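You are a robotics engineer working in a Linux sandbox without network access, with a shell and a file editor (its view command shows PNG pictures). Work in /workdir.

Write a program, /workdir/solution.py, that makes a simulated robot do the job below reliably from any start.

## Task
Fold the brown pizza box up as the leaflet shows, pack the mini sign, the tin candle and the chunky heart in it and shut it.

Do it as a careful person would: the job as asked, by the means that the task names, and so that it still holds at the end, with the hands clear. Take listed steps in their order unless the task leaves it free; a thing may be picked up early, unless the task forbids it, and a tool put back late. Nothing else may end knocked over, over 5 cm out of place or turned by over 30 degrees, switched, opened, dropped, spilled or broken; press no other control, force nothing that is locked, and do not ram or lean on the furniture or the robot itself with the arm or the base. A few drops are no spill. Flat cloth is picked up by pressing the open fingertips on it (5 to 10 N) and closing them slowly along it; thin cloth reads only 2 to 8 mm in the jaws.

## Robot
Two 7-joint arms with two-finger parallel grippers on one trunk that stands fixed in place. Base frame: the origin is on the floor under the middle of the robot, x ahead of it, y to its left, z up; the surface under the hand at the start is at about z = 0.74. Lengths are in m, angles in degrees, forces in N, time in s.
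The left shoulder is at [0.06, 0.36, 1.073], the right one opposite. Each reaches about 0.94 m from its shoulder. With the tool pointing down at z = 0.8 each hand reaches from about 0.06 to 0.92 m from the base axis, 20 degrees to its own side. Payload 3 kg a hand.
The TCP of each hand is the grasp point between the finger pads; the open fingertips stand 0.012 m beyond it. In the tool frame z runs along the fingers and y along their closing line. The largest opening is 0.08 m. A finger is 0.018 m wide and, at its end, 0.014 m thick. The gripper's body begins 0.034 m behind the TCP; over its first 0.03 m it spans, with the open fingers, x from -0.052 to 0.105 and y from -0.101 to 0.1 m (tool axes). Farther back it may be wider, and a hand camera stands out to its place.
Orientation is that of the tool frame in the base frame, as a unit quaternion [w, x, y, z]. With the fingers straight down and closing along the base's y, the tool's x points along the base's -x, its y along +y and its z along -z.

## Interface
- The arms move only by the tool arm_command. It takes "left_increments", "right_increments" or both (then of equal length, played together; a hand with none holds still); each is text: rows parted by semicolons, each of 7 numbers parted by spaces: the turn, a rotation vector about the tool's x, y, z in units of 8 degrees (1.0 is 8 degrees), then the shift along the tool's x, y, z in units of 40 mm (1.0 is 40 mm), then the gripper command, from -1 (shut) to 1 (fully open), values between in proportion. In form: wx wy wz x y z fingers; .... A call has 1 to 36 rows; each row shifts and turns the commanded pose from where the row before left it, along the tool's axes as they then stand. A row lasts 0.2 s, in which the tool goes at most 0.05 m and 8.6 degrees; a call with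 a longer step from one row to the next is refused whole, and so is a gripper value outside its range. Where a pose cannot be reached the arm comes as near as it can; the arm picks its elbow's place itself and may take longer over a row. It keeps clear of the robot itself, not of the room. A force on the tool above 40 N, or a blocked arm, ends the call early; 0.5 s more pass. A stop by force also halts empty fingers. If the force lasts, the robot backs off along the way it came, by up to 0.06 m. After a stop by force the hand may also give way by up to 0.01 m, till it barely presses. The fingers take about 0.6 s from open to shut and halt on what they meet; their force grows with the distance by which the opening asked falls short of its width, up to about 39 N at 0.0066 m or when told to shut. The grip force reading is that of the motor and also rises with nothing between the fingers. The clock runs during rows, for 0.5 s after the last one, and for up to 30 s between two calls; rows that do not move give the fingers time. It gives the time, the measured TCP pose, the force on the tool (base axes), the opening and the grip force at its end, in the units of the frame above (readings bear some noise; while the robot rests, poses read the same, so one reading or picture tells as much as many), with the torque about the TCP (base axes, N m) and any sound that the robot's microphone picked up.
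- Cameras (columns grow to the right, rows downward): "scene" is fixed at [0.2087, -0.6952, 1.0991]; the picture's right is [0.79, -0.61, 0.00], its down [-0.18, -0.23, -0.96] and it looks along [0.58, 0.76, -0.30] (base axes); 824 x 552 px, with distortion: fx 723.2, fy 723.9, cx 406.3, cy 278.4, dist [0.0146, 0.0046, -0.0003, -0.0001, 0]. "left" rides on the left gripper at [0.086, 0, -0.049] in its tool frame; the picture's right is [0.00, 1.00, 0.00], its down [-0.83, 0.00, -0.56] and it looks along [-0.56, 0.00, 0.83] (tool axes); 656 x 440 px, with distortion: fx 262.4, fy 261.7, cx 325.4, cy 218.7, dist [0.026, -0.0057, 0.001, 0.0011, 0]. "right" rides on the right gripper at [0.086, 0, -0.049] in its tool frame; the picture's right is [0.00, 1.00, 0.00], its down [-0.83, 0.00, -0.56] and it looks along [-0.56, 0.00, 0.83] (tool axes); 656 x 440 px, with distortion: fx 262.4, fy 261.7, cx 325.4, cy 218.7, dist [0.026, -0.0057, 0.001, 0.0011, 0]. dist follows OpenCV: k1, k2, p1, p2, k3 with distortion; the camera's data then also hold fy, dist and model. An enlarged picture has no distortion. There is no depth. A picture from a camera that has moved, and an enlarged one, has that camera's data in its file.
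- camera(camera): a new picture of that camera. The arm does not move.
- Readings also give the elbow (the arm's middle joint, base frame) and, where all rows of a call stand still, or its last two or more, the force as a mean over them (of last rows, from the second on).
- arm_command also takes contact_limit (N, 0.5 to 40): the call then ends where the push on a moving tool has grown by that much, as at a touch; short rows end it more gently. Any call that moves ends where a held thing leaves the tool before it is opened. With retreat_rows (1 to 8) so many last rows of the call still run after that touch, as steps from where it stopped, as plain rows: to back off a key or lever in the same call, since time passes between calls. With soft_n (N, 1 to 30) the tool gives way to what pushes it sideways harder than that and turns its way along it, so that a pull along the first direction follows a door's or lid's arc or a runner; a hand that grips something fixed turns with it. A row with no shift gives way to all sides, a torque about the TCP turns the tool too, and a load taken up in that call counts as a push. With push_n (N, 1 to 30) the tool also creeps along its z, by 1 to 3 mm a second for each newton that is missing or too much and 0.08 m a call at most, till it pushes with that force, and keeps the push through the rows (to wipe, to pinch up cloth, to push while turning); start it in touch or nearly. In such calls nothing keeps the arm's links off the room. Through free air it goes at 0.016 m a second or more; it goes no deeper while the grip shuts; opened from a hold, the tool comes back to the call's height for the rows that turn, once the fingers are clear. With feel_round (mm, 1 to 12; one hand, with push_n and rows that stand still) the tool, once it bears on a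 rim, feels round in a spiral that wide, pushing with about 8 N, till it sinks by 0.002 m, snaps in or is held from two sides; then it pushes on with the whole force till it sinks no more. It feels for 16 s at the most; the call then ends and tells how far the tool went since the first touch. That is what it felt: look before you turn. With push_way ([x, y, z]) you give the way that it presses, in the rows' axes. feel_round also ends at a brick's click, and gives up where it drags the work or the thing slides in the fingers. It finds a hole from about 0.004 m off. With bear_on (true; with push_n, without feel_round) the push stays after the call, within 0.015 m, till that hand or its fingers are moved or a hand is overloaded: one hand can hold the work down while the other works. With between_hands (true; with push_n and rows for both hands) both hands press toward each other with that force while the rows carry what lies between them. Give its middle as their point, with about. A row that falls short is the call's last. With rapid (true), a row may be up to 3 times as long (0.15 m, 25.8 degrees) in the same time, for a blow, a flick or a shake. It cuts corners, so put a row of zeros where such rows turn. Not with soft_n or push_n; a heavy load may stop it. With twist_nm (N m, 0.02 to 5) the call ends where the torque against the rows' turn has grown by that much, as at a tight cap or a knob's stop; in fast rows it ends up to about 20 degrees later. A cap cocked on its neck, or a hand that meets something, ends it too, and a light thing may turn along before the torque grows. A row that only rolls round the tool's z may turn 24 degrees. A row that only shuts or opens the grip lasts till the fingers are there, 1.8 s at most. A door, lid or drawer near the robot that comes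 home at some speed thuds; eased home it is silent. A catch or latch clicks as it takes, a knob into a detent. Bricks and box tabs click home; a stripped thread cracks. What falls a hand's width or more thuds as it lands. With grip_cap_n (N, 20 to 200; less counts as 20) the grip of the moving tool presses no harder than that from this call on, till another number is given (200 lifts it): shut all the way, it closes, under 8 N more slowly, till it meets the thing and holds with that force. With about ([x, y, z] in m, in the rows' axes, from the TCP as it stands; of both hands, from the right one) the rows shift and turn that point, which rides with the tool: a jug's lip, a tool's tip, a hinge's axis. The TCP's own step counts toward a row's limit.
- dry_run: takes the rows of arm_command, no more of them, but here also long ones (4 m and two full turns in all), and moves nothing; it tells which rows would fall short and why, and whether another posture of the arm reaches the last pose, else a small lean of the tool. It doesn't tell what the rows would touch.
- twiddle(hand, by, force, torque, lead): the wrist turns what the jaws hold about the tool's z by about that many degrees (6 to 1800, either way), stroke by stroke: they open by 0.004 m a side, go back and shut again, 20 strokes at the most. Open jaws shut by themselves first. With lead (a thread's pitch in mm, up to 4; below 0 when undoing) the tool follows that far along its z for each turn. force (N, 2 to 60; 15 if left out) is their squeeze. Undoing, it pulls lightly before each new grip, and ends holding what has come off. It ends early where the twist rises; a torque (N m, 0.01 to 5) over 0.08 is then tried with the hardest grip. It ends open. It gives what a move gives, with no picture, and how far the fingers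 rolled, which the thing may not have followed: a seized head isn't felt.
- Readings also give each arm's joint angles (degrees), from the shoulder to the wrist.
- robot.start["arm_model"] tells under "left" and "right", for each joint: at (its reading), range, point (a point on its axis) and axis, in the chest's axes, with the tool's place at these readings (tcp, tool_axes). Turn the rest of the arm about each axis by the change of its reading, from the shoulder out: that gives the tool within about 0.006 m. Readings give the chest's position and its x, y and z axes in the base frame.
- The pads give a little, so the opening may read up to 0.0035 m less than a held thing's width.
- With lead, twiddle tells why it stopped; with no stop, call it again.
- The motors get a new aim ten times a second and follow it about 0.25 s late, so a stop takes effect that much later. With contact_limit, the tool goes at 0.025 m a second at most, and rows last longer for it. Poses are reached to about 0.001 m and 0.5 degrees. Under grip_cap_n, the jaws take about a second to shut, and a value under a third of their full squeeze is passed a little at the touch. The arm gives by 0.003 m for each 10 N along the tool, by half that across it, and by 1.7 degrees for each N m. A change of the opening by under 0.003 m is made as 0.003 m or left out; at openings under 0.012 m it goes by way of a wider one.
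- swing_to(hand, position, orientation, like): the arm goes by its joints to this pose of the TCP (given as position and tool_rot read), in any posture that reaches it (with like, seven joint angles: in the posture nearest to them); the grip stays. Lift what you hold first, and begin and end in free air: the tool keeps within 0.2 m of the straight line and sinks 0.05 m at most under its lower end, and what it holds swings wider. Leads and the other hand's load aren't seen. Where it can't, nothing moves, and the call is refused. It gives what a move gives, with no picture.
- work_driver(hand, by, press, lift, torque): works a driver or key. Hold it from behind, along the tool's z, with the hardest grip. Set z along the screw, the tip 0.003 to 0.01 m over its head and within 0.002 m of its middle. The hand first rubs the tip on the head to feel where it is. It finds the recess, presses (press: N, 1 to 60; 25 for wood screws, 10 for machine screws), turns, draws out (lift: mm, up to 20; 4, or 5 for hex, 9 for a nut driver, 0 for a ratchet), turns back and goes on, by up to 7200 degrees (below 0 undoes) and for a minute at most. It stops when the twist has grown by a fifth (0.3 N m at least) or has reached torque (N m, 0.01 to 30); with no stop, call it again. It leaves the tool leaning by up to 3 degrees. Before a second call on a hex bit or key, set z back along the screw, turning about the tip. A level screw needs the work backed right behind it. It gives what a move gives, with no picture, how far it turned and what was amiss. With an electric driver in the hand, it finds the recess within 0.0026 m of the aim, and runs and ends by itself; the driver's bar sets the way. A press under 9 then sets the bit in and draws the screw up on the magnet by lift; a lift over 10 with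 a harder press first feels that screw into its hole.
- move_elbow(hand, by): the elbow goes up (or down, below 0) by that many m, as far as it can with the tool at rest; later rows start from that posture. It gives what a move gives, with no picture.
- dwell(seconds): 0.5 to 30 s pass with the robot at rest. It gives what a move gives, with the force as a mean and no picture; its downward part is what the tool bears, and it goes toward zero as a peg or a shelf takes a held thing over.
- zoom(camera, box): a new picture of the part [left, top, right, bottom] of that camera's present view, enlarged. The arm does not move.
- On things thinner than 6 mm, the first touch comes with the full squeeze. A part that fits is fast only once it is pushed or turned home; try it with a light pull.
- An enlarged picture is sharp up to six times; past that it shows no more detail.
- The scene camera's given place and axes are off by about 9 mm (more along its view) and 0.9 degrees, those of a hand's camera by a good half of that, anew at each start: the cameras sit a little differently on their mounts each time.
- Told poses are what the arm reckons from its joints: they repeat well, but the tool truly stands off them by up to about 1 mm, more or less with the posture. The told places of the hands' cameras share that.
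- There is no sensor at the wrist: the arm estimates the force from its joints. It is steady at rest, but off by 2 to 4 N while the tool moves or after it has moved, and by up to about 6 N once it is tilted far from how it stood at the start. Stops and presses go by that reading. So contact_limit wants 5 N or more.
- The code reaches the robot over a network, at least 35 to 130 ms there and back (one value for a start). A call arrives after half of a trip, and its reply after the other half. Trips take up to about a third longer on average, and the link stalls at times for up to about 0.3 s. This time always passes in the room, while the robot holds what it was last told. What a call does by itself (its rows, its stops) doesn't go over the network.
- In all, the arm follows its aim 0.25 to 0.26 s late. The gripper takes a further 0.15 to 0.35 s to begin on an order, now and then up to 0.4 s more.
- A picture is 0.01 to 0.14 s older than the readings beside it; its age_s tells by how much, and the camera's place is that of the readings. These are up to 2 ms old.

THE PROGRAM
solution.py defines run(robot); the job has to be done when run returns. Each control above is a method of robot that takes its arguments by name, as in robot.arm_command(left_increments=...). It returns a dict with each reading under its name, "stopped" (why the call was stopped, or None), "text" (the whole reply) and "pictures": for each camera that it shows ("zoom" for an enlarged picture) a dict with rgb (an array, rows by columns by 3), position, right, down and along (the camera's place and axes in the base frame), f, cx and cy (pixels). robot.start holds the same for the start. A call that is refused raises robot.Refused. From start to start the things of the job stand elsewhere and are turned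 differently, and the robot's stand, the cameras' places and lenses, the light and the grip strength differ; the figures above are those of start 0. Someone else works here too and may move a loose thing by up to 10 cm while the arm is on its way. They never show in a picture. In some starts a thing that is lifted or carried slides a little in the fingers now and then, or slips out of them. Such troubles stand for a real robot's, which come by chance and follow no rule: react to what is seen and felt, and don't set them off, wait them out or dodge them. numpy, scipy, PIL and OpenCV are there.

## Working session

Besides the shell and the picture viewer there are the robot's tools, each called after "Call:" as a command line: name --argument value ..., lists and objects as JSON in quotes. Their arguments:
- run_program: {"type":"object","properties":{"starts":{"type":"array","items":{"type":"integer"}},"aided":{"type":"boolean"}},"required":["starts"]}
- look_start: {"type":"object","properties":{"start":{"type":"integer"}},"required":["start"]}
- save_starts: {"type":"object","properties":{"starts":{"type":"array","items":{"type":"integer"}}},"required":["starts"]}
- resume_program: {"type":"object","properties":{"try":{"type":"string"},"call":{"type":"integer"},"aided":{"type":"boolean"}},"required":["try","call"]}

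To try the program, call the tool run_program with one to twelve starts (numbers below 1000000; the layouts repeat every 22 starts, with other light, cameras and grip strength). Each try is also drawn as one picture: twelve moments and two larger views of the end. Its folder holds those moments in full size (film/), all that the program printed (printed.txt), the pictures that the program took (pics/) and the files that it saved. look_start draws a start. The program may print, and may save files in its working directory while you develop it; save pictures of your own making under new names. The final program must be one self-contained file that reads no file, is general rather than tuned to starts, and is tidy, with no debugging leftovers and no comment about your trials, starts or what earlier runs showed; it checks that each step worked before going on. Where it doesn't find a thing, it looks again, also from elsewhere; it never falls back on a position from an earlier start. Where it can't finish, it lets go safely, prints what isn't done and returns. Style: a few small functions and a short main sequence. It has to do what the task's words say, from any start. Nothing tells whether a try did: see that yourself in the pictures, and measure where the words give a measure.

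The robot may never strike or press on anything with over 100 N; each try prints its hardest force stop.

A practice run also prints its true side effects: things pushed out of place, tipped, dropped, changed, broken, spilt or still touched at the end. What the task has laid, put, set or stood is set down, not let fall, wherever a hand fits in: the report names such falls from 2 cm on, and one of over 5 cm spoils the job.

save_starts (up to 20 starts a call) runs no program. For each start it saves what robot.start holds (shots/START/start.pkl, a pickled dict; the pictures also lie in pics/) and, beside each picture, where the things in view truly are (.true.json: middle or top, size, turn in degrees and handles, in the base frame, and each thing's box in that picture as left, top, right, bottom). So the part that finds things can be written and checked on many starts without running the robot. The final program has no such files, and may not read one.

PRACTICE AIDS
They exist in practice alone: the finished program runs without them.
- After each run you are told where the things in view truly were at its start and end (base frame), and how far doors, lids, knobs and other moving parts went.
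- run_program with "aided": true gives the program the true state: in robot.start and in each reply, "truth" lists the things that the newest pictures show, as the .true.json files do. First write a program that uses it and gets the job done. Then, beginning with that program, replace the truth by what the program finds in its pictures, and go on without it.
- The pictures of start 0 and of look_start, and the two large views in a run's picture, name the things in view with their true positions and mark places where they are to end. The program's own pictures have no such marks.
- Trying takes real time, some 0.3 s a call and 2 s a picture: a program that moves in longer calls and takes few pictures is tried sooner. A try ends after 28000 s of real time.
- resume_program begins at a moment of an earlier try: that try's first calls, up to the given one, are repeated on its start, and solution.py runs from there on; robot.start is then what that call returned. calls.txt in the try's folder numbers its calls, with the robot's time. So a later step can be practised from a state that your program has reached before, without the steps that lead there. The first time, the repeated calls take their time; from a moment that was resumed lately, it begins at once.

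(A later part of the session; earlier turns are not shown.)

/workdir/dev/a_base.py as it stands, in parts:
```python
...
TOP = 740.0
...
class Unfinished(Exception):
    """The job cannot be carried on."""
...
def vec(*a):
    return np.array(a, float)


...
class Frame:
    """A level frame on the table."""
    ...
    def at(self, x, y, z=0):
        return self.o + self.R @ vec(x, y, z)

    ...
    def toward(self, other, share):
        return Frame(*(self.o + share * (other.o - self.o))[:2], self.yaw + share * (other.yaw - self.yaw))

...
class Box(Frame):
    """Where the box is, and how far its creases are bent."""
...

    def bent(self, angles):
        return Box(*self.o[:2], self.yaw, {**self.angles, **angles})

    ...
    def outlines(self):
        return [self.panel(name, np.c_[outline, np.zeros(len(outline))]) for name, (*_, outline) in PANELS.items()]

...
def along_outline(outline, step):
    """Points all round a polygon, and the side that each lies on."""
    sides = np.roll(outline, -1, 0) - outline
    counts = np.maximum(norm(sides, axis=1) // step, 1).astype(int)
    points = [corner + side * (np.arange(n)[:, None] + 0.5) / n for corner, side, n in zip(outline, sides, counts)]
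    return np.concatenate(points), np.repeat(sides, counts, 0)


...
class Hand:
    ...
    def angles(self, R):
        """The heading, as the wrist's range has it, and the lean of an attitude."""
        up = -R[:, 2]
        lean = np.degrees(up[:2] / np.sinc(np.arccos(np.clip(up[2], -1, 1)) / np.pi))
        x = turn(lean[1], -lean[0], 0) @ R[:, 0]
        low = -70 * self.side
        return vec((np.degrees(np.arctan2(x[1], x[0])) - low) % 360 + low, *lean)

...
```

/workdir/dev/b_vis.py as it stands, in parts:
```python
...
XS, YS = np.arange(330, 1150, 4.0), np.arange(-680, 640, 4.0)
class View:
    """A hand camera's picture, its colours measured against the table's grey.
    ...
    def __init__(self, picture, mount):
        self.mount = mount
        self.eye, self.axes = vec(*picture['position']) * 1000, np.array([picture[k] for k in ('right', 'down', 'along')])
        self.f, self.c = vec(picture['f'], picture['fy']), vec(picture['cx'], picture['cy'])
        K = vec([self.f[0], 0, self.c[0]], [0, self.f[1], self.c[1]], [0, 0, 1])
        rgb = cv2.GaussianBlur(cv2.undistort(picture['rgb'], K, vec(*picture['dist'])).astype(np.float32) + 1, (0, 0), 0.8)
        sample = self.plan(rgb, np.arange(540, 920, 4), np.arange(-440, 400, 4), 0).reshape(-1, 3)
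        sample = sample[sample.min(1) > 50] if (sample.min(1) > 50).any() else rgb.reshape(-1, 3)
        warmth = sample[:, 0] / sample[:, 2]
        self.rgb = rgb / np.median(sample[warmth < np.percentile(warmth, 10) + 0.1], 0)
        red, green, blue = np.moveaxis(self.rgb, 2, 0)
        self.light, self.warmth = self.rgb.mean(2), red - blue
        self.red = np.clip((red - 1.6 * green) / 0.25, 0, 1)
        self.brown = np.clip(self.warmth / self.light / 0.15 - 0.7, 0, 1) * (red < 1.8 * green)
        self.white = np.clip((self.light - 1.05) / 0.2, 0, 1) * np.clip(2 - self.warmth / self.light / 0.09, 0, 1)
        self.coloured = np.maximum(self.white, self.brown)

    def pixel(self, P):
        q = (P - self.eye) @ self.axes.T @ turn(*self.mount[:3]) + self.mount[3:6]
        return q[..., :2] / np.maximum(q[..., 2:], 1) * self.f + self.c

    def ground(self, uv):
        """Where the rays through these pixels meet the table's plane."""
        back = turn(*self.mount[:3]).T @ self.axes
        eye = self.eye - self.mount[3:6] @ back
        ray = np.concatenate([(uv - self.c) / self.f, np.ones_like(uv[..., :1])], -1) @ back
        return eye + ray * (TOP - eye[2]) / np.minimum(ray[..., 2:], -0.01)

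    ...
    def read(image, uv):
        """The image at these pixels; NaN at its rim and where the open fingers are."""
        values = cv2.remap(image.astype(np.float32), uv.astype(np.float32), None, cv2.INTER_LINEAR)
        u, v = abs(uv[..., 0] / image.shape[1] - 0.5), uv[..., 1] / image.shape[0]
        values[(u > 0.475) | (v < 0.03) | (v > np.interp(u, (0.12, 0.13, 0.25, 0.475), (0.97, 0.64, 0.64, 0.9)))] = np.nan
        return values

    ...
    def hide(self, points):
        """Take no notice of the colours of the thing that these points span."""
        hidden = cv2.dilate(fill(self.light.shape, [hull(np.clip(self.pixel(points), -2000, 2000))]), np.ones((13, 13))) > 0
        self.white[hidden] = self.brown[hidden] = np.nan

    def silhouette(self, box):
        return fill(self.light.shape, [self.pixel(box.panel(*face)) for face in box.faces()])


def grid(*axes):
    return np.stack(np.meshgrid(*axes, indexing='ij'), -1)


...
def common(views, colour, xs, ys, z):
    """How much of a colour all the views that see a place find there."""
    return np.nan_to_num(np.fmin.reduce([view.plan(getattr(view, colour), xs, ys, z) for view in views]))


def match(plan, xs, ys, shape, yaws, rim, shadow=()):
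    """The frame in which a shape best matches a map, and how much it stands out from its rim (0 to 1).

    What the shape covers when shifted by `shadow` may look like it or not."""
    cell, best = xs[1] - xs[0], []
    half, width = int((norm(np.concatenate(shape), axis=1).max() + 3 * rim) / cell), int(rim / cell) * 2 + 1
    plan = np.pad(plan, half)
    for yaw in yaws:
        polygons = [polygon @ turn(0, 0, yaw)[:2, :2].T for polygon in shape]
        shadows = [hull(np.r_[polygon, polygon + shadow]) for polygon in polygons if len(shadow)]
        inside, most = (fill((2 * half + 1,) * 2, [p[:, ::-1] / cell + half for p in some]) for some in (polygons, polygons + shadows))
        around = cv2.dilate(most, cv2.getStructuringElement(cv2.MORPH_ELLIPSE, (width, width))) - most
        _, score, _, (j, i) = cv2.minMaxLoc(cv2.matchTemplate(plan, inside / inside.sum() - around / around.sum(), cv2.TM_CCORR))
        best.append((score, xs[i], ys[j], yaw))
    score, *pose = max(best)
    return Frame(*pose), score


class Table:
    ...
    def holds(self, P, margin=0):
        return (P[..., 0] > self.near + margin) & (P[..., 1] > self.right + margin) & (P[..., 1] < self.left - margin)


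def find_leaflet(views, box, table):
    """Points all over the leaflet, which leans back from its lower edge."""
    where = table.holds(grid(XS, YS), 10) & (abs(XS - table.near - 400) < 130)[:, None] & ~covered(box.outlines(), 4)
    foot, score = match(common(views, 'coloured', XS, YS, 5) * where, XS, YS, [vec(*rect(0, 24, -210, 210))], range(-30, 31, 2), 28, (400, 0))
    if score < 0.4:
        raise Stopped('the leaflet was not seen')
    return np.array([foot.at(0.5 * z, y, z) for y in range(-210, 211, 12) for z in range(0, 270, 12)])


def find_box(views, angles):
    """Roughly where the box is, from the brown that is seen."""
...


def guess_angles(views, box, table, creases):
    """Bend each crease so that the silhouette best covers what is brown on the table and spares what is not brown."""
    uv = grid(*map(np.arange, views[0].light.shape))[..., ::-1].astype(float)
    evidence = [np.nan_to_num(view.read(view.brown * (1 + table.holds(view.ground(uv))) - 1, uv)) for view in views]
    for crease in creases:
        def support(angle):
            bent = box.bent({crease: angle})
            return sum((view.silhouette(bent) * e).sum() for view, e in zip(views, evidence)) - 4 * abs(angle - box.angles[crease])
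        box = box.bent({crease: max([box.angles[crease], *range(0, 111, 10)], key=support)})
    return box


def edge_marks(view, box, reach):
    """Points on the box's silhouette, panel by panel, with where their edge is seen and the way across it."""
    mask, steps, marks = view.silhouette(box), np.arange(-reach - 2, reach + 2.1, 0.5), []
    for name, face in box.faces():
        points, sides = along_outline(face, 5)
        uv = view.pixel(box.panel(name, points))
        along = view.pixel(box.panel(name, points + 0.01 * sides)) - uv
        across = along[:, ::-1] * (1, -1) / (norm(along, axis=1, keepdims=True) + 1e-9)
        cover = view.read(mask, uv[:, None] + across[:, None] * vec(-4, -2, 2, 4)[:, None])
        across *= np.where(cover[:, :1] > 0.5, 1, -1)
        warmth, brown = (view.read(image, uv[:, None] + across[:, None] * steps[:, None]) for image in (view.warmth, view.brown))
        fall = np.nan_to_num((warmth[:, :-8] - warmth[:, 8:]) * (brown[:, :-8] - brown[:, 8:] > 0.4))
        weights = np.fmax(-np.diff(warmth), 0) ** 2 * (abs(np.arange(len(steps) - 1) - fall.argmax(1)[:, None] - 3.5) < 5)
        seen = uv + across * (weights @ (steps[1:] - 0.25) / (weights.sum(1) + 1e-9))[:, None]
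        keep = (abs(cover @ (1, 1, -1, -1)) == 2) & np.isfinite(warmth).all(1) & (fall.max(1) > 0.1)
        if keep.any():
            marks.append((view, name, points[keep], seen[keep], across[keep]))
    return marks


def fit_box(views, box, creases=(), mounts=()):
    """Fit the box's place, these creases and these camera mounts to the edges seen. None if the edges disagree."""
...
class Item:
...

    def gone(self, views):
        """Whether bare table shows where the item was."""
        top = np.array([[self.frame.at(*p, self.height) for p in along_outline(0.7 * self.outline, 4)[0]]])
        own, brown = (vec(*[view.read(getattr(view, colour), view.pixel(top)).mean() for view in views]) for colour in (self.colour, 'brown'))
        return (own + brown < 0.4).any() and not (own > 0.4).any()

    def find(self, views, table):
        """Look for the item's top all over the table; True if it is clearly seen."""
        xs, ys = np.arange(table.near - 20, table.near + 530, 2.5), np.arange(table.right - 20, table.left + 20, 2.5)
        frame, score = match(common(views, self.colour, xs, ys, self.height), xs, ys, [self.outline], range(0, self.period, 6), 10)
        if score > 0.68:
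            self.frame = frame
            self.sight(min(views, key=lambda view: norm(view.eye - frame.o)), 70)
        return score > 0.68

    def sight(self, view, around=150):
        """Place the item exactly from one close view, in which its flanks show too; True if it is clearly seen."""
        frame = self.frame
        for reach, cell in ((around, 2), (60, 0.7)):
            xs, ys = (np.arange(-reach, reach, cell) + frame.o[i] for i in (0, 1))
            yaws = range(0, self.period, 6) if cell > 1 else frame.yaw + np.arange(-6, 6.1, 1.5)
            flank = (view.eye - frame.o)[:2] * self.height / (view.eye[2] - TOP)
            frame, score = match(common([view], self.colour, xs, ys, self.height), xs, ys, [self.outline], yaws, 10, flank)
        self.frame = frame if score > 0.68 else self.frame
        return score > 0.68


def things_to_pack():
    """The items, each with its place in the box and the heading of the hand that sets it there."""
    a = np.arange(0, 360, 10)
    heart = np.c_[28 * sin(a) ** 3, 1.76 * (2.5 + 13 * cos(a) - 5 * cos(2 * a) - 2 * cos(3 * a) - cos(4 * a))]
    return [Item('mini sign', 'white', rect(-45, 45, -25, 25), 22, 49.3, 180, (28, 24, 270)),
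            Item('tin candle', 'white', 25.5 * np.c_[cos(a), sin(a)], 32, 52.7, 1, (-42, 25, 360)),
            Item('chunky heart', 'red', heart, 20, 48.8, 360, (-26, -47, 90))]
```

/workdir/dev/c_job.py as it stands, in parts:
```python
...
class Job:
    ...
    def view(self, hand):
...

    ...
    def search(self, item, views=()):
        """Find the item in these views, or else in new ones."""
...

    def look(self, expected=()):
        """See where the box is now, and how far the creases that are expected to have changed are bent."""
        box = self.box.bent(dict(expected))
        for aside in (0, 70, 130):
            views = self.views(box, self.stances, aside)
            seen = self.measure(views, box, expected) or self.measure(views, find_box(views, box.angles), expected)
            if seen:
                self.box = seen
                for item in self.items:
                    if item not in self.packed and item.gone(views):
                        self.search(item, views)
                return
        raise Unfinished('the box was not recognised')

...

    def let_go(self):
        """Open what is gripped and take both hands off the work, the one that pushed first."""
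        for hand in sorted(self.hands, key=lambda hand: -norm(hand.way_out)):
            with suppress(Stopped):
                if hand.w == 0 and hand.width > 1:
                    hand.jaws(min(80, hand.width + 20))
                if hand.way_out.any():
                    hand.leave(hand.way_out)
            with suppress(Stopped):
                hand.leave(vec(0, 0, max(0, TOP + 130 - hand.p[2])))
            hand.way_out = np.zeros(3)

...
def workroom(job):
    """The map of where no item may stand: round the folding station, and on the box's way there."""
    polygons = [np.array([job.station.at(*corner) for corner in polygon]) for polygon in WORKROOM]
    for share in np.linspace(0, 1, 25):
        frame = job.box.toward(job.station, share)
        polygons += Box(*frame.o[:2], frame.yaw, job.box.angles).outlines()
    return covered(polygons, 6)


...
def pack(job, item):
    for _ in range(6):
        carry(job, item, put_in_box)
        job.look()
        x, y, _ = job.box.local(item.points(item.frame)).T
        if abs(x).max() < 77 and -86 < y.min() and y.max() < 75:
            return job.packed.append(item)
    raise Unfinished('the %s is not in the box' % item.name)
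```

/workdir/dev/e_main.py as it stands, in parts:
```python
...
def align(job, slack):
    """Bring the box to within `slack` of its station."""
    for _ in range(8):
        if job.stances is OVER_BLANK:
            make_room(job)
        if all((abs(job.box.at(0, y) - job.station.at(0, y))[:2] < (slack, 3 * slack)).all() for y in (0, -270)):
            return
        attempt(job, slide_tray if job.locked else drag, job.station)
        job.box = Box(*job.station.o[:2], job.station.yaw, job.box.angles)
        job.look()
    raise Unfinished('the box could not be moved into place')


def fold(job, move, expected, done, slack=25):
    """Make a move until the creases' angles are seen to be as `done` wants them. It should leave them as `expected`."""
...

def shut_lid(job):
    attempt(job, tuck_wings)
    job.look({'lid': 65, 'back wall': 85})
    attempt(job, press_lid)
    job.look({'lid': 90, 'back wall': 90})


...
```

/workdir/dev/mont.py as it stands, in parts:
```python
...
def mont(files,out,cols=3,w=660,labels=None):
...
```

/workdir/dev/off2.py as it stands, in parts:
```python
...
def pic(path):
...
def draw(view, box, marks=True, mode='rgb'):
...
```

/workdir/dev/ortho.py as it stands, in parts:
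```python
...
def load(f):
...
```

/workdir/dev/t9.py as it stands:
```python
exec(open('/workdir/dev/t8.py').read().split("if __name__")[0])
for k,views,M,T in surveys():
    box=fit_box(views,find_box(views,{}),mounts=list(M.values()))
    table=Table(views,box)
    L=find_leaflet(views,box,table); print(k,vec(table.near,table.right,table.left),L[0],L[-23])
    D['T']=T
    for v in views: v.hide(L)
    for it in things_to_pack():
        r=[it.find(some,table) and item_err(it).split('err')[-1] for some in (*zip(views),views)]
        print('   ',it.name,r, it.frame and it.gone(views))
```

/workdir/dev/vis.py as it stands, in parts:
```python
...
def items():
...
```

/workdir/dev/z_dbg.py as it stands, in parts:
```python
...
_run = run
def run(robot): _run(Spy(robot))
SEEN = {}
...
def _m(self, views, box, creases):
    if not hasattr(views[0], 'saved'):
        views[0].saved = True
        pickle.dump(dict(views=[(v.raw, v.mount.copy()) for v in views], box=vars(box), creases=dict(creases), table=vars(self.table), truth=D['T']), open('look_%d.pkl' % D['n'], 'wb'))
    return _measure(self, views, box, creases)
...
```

View /workdir/runs/099_start6/film.png

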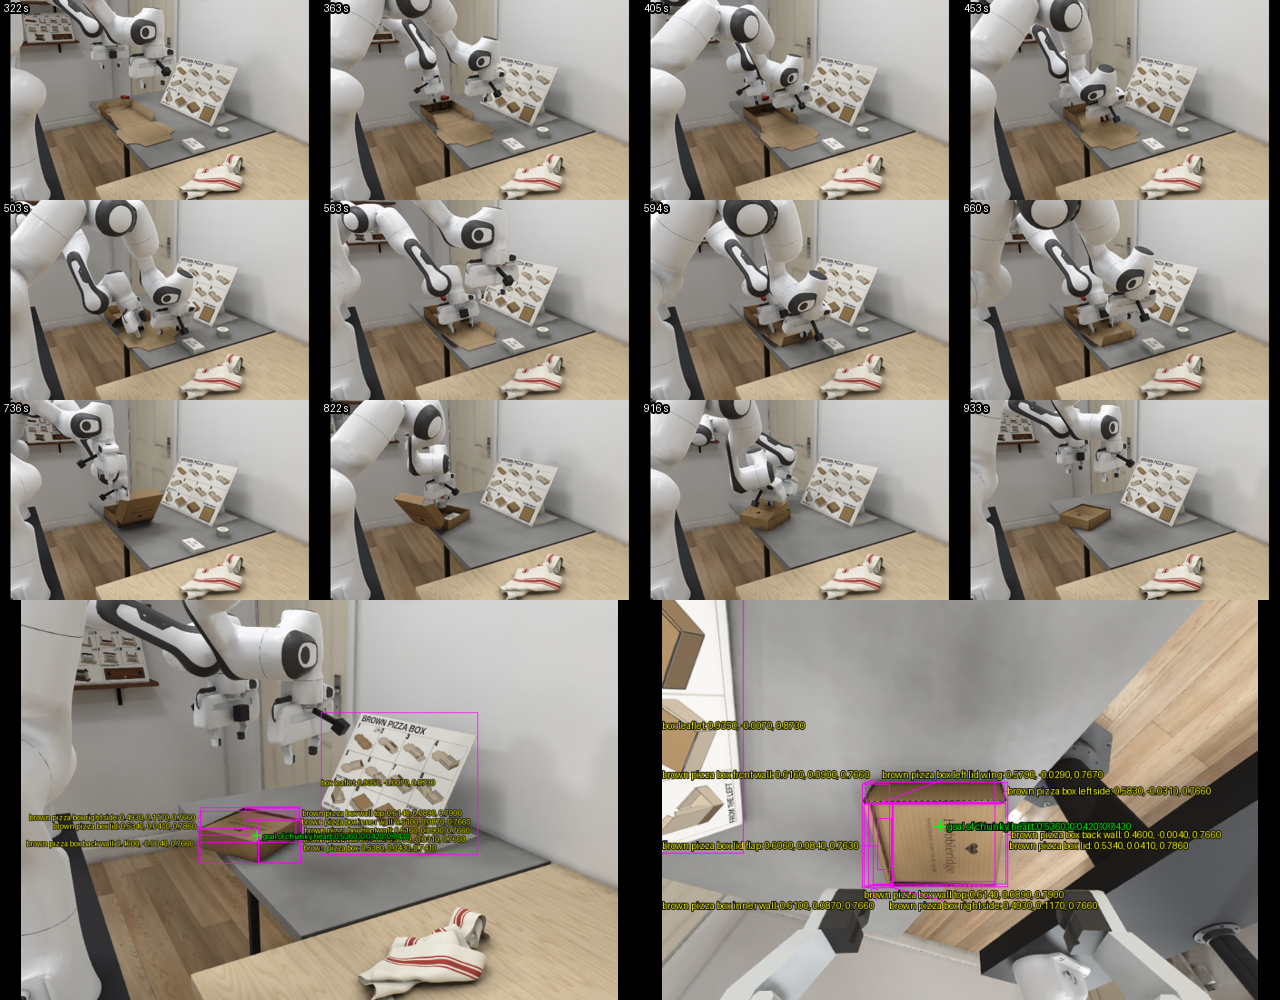

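```bash
cd /workdir; ls runs/099_start6/pics | head -80 | tr '\n' ' '; grep -n -i "stop\|force" runs/099_start6/calls.txt | cut -c1-200 | head
```

```text
439_right.json 439_right.png 444_right.json 444_right.png 456_right.json 456_right.png 458_left.json 458_left.png 459_right.json 459_right.png 461_left.json 461_left.png 462_right.json 462_right.png 464_left.json 464_left.png 465_right.json 465_right.png 470_right.json 470_right.png 482_right.json 482_right.png 484_left.json 484_left.png 485_right.json 485_right.png 487_left.json 487_left.png 488_right.json 488_right.png 490_left.json 490_left.png 491_right.json 491_right.png 496_left.json 496_left.png 508_left.json 508_left.png 510_left.json 510_left.png 511_right.json 511_right.png 521_left.json 521_left.png 522_right.json 522_right.png 535_left.json 535_left.png 536_right.json 536_right.png 537_scene.json 537_scene.png 
```

```bash
cd /workdir; python3 - <<'E'
exec(open('/workdir/dev/off2.py').read())
ims=[]
for n in ('444_right','456_right','470_right','482_right','496_left','508_left'):
    v=View(pic('runs/099_start6/pics/'+n),np.zeros(7))
    ims+=[draw(v,None), draw(v,None,mode='white')]
    print(n, v.rgb[200:260:20,328].round(2).tolist())
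mont(ims,'/tmp/a.png',4,400)
E
```

```text
444_right [[1.340000033378601, 1.340000033378601, 1.309999942779541], [1.3799999952316284, 1.3799999952316284, 1.3600000143051147], [1.4299999475479126, 1.4299999475479126, 1.4299999475479126]]
456_right [[1.1399999856948853, 1.1299999952316284, 1.0800000429153442], [1.2000000476837158, 1.1799999475479126, 1.149999976158142], [1.100000023841858, 1.0800000429153442, 1.0399999618530273]]
470_right [[1.1399999856948853, 1.1200000047683716, 1.059999942779541], [1.309999942779541, 1.2999999523162842, 1.2300000190734863], [1.3200000524520874, 1.309999942779541, 1.2400000095367432]]
482_right [[1.0299999713897705, 1.0, 0.9300000071525574], [1.2599999904632568, 1.2300000190734863, 1.149999976158142], [1.3300000429153442, 1.2999999523162842, 1.2300000190734863]]
496_left [[0.800000011920929, 0.33000001311302185, 0.30000001192092896], [0.8399999737739563, 0.3499999940395355, 0.3199999928474426], [0.8700000047683716, 0.8700000047683716, 0.8700000047683716]]
508_left [[0.5899999737739563, 0.20000000298023224, 0.1899999976158142], [0.5600000023841858, 0.1899999976158142, 0.17000000178813934], [0.2800000011920929, 0.20999999344348907, 0.15000000596046448]]
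```

View /tmp/a.png

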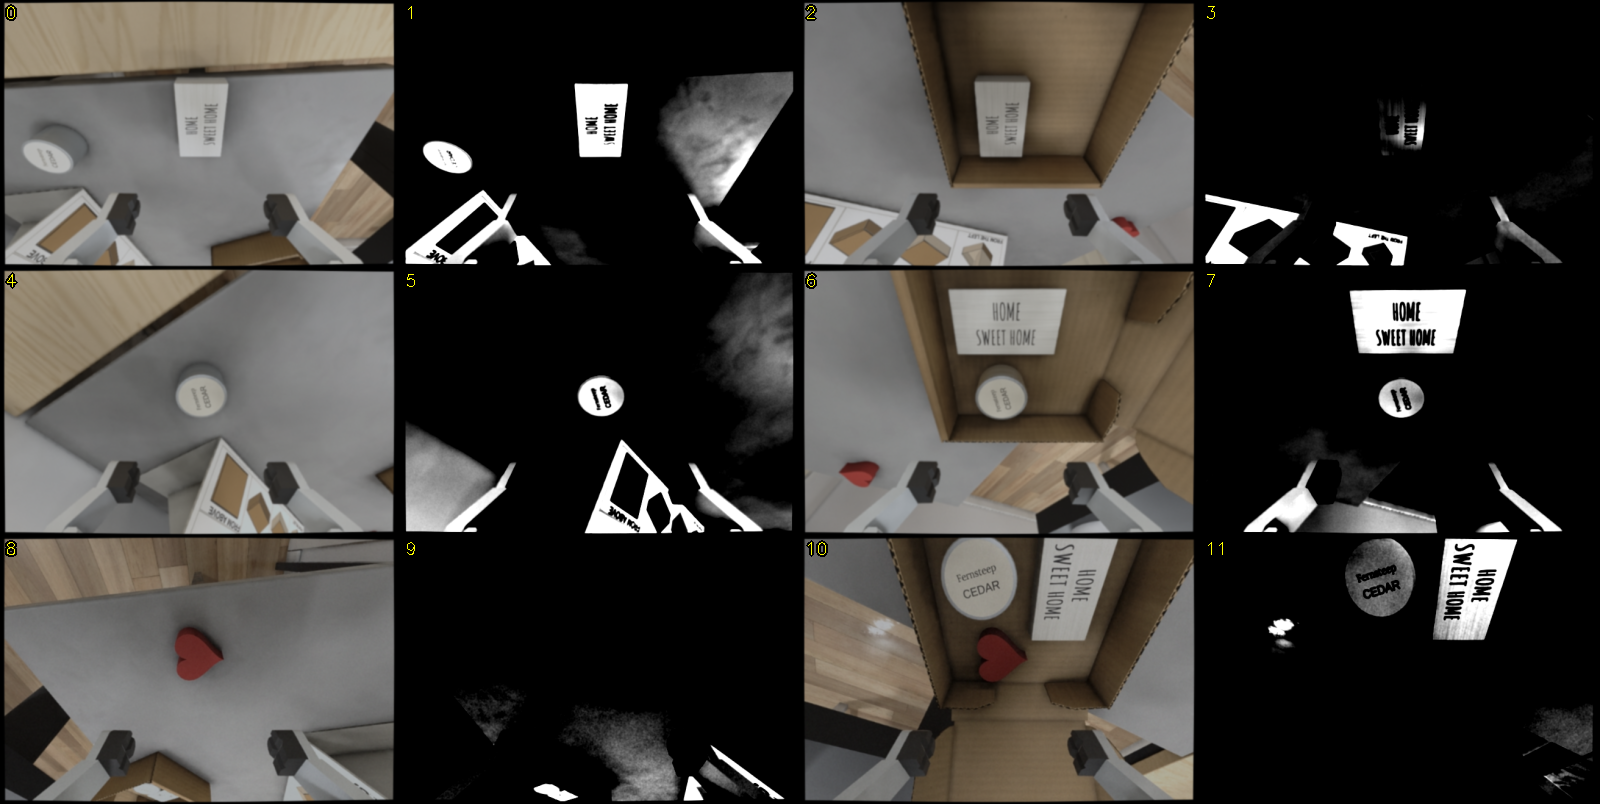

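```bash
cd /workdir; python3 - <<'E'
def sub(f,a,b):
    s=open(f).read(); assert s.count(a)==1,(f,a,s.count(a)); open(f,'w').write(s.replace(a,b))
V='dev/b_vis.py'
s=open(V).read()
i=s.index("        self.light, self.warmth = "); j=s.index("    def pixel(self")
s=s[:i]+'''        light, self.warmth = self.rgb.mean(2), red - blue
        self.brown = np.clip(self.warmth / light / 0.15 - 0.7, 0, 1) * (red < 1.8 * green)
        # These two are above 1 on what is red or white, and below it on the table and the card.
        self.red = (red - 2 * green + blue) / light / 0.3
        self.white = light / 1.13 * np.clip(2 - self.warmth / light / 0.11, 0, 1)

'''+s[j:]
s=s.replace("self.light.shape","self.brown.shape").replace("views[0].light.shape","views[0].brown.shape")
i=s.index("    def gone(self"); j=s.index("def things_to_pack")
s=s[:i]+'''    def gone(self, views):
        """Whether bare table shows where the item was."""
        top = np.array([[self.frame.at(*p, self.height) for p in along_outline(0.7 * self.outline, 4)[0]]])
        own, brown = (vec(*[view.read(getattr(view, colour), view.pixel(top)).mean() for view in views]) for colour in (self.colour, 'brown'))
        return ((own < 1) & (brown < 0.2)).any() and not (own > 1).any()

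    def best_match(self, views, xs, ys, yaws, flank=()):
        """Where the item's top matches best, be it in light or in shade; None if it is not clearly seen."""
        lettering = np.ones((int(2.5 / (xs[1] - xs[0])) * 2 + 1,) * 2)
        plan = cv2.morphologyEx(common(views, self.colour, xs, ys, self.height), cv2.MORPH_CLOSE, lettering)
        matches = [match(above(plan, level), xs, ys, [self.outline], yaws, 10, flank) for level in (0.7, 0.85, 1, 1.12)]
        frame, score = max(matches, key=lambda found: found[1])
        return frame if score > 0.72 else None

    def find(self, views, table):
        """Look for the item all over the table; True if it is seen."""
        xs, ys = np.arange(table.near - 20, table.near + 530, 2.5), np.arange(table.right - 20, table.left + 20, 2.5)
        frame = self.best_match(views, xs, ys, range(0, self.period, 6))
        if frame:
            self.frame = frame
            self.sight(min(views, key=lambda view: norm(view.eye - frame.o)), 70)
        return bool(frame)

    def sight(self, view, around=150):
        """Place the item exactly from one close view, in which its flanks show too; True if it is seen."""
        frame = self.frame
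        for reach, cell in ((around, 2), (60, 0.7)):
            xs, ys = (np.arange(-reach, reach, cell) + frame.o[i] for i in (0, 1))
            yaws = range(0, self.period, 6) if cell > 1 else frame.yaw + np.arange(-6, 6.1, 1.5) * (self.period > 1)
            frame = self.best_match([view], xs, ys, yaws, (view.eye - frame.o)[:2] * self.height / (view.eye[2] - TOP))
            if not frame:
                return False
        self.frame = frame
        return True


'''+s[j:]
open(V,'w').write(s)
sub(V,"def match(plan","""def above(plan, level):
    return np.clip((plan - level) / 0.12 + 0.5, 0, 1)


def match(plan""")
sub(V,"""    foot, score = match(common(views, 'coloured', XS, YS, 5) * where, XS, YS,""","""    printed = [np.maximum(above(view.plan(view.white, XS, YS, 5), 1), view.plan(view.brown, XS, YS, 5)) for view in views]
    foot, score = match(np.nan_to_num(np.fmin.reduce(printed)) * where, XS, YS,""")
E
python3 dev/t9.py; python3 - <<'E'
exec(open('/workdir/dev/off2.py').read())
st=pickle.load(open('runs/091_start6/state_385.pkl','rb')); M=dict(zip(('left','right'),st['mounts']))
_m=match
def match(*a):
    r=_m(*a); S.append(round(r[1],2)); return r
for n,k,f in (('444_right',0,(666,-346,87)),('456_right',0,(566,27,30)),('470_right',1,(844,-317,0)),('482_right',1,(535,89,0)),('496_left',2,(667,365,84)),('508_left',2,(482,38,30))):
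    v=View(pic('runs/099_start6/pics/'+n),M[n[4:]]); it=things_to_pack()[k]; it.frame=Frame(*f); S=[]; t=time.time()
    print(n,it.sight(v),vec(*it.frame.o[:2],it.frame.yaw)-f,S,round(time.time()-t,1))
E
```

```text
6 [ 454. -388.  430.] [ 860.  -212.8  740. ] [816.  204.8 740. ]
    mini sign [False, '[ 617.4 -326.6   87. ] ', '[ 616.7 -332.3   90. ] ', '[ 615.4 -323.9   87. ] ', '[ 615.4 -323.9   87. ] '] False
    tin candle ['[ 844.2 -317.8    0. ] ', '[ 846.2 -317.8    0. ] ', '[ 844.2 -320.5    0. ] ', '[ 843. -316.    0.] ', '[ 842.9 -316.     0. ] '] False
    chunky heart ['[661.9 348.5  81. ] ', False, '[661.5 348.3  82.5] ', False, '[661.  347.7  82.5] '] False
2 [ 504.8 -340.   478. ] [ 890.7 -249.9  740. ] [905.3 169.9 740. ]
    mini sign [False, ' [1.4 0.3 0. ]', ' [-0.6 -1.   0. ]', ' [-2.   1.7  0. ]', ' [1.4 0.3 0. ]'] False
    tin candle [False, ' [ 3.5 -0.8  0. ]', ' [-0.2 -2.2  0. ]', ' [2.3 0.5 0. ]', ' [2.3 0.5 0. ]'] False
    chunky heart [False, False, ' [-2.  -3.2 -6.5]', False, ' [-1.8 -3.4 -6.5]'] False
4 [ 505.7 -488.   330. ] [ 881.3 -385.9  740. ] [866.7  33.9 740. ]
    mini sign [False, ' [ 1.9 -1.7  0. ]', ' [ 1.9 -9.7 -1.5]', False, ' [-0.3 -0.5 -3. ]'] False
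    tin candle [False, ' [ 1.  -1.5  0. ]', ' [ 0.4 -2.2  0. ]', ' [ 0.4 -0.8  0. ]', ' [ 0.4 -0.8  0. ]'] False
    chunky heart [False, False, ' [ 0.7 -0.8 -2. ]', False, ' [ 1.4 -1.3 -2. ]'] False
13 [ 505.4 -438.   380. ] [ 930. -174.  740.] [930. 246. 740.]
    mini sign [False, ' [-0.6  0.7  0. ]', ' [-2.6  0.7 -1.5]', ' [-1.3  2.1  0. ]', ' [-1.3  2.1  0. ]'] False
    tin candle [' [-1.2  1.1  0. ]', ' [0.8 1.  0. ]', False, ' [0.1 1.7 0. ]', ' [0.1 1.7 0. ]'] False
    chunky heart [' [ 0.2 -1.2  2. ]', False, ' [ 1.3 -1.2  2. ]', False, ' [ 1.1 -1.2  2. ]'] False
15 [ 454.8 -390.   428. ] [ 808.  -208.8  740. ] [852.  208.8 740. ]
    mini sign [False, ' [ 4.2 -1.6 -0.5]', False, ' [ 1.   0.4 -0.5]', ' [ 1.   0.4 -0.5]'] False
    tin candle [False, ' [-1.2 -0.8  0. ]', ' [-1.8 -2.6  0. ]', ' [-3.9  1.2  0. ]', ' [-1.2 -0.8  0. ]'] False
    chunky heart [' [ 1.5  1.4 -0.5]', False, ' [-0.4 -0.3  1. ]', False, ' [-0.4 -0.3  1. ]'] False
19 [ 456. -388.  430.] [ 839.2 -244.   740. ] [780.8 172.  740. ]
    mini sign [False, ' [ 1.4  1.  -0.5]', ' [ 1.4 -1.2 -0.5]', ' [ 1.4  1.  -0.5]', ' [ 1.4  1.  -0.5]'] False
    tin candle [' [ 2.5 -0.3  0. ]', ' [ 3.7 -0.3  0. ]', False, ' [1.2 1.5 0. ]', ' [1.2 1.5 0. ]'] False
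    chunky heart [' [ 1.2 -0.1  0.5]', False, ' [ 0.5 -0.8  0.5]', False, ' [ 0.5 -1.3  0.5]'] False
0/0s   sight mini sign True [ 663.5 -343.1   87. ] 
444_right True [-2.5  2.9  0. ] [0.56, 0.69, 0.89, 0.74, 0.53, 0.73, 0.94, 0.8] 0.3
0/0s   sight mini sign True [567.5  31.9  30. ] 
456_right True [1.5 4.9 0. ] [0.95, 0.86, 0.18, 0.01, 0.99, 0.91, 0.19, 0.01] 0.3
0/0s   sight tin candle True [ 842.9 -313.5    0. ] 
470_right True [-1.1  3.5  0. ] [0.7, 0.95, 0.83, 0.32, 0.61, 0.98, 0.89, 0.34] 0.1
0/0s   sight tin candle True [529.8  93.2   0. ] 
482_right True [-5.2  4.2  0. ] [0.94, 0.9, 0.73, 0.41, 0.96, 0.94, 0.76, 0.21] 0.1
0/0s   sight chunky heart True [667.2 363.2  84. ] 
496_left True [ 0.2 -1.8  0. ] [0.98, 0.98, 0.97, 0.97, 1.0, 0.99, 0.99, 0.99] 0.3
0/0s   sight chunky heart True [478.2  36.2  30. ] 
508_left True [-3.8 -1.8  0. ] [0.97, 0.97, 0.97, 0.97, 0.97, 0.98, 0.98, 0.98] 0.3
```

```bash
cd /workdir; python3 - <<'E'
def sub(f,a,b):
    s=open(f).read(); assert s.count(a)==1,(f,a,s.count(a)); open(f,'w').write(s.replace(a,b))
V='dev/b_vis.py'; J='dev/c_job.py'; M='dev/e_main.py'; Z='dev/z_dbg.py'
s=open(V).read()
i=s.index("def guess_angles"); j=s.index("def edge_marks")
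s=s[:i]+'''def guess_angles(views, box, table, expected):
    """Bend these creases so that the silhouette best covers what is brown on the table and spares what is not brown."""
    uv = grid(*map(np.arange, views[0].brown.shape))[..., ::-1].astype(float)
    evidence = [np.nan_to_num(view.read(view.brown * (1 + table.holds(view.ground(uv))) - 1, uv)) for view in views]

    def support(bent):
        surprise = sum(abs(bent.angles[crease] - angle) for crease, angle in expected.items())
        return sum((view.silhouette(bent) * e).sum() for view, e in zip(views, evidence)) - 4 * surprise

    box = max(box.bent(expected), box.bent({crease: box.angles.get(crease, 0) for crease in expected}), key=support)
    for crease in expected:
        box = max(box, *[box.bent({crease: angle}) for angle in range(0, 111, 10)], key=support)
    return box


'''+s[j:]
s=s.replace("(28, 24, 270)","(28, 19, 270)")
open(V,'w').write(s)
s=open(J).read()
i=s.index("    def look(self"); j=s.index("    def let_go")
s=s[:i]+'''    def look(self, expected):
        """See where the box is now and how it is bent, given the creases that should have changed. Check on the items."""
        for aside in (0, 70, 130):
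            views = self.views(self.box, self.stances, aside)
            seen = self.measure(views, self.box, expected) or self.measure(views, find_box(views, self.box.bent(expected).angles), expected)
            if seen:
                self.box = seen
                for item in self.items:
                    if item not in self.packed and item.gone(views):
                        self.search(item, views)
                return
        raise Unfinished('the box was not recognised')

    def measure(self, views, place, expected):
        box = guess_angles(views, self.box.moved(place), self.table, expected)
        return fit_box(views, box, [crease for crease in box.angles if crease not in self.locked])

'''+s[j:]
s=s.replace("job.look()","job.look({})").replace("if abs(x).max() < 77 and -86 < y.min() and y.max() < 75","if abs(x).max() < 80 and -88 < y.min() and y.max() < 78")
s=s.replace("""        frame = job.box.toward(job.station, share)
        polygons += Box(*frame.o[:2], frame.yaw, job.box.angles).outlines()""","""        polygons += job.box.moved(job.box.toward(job.station, share)).outlines()""")
open(J,'w').write(s)
sub('dev/a_base.py',"""    def bent(self""","""    def moved(self, frame):
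        return Box(*frame.o[:2], frame.yaw, self.angles)

    def bent(self""")
sub(M,"""        job.box = Box(*job.station.o[:2], job.station.yaw, job.box.angles)
        job.look()""","""        job.box = job.box.moved(job.station)
        job.look({})""")
s=open(M).read()
i=s.index("def shut_lid"); j=s.index("def run(")
s=s[:i]+'''def shut_lid(job):
    fold(job, tuck_wings, {'lid': 70, 'back wall': 87, 'far wing': 88, 'near wing': 88}, lambda a: a['back wall'] + a['lid'] > 135)
    fold(job, press_lid, {'lid': 91, 'back wall': 90}, lambda a: a['back wall'] + a['lid'] > 174, slack=np.inf)


'''+s[j:]
open(M,'w').write(s)
sub(Z,"box=vars(box), creases","box=vars(self.box.moved(box)), creases")
E
sh dev/build dbg
```

```text
(no output)
```

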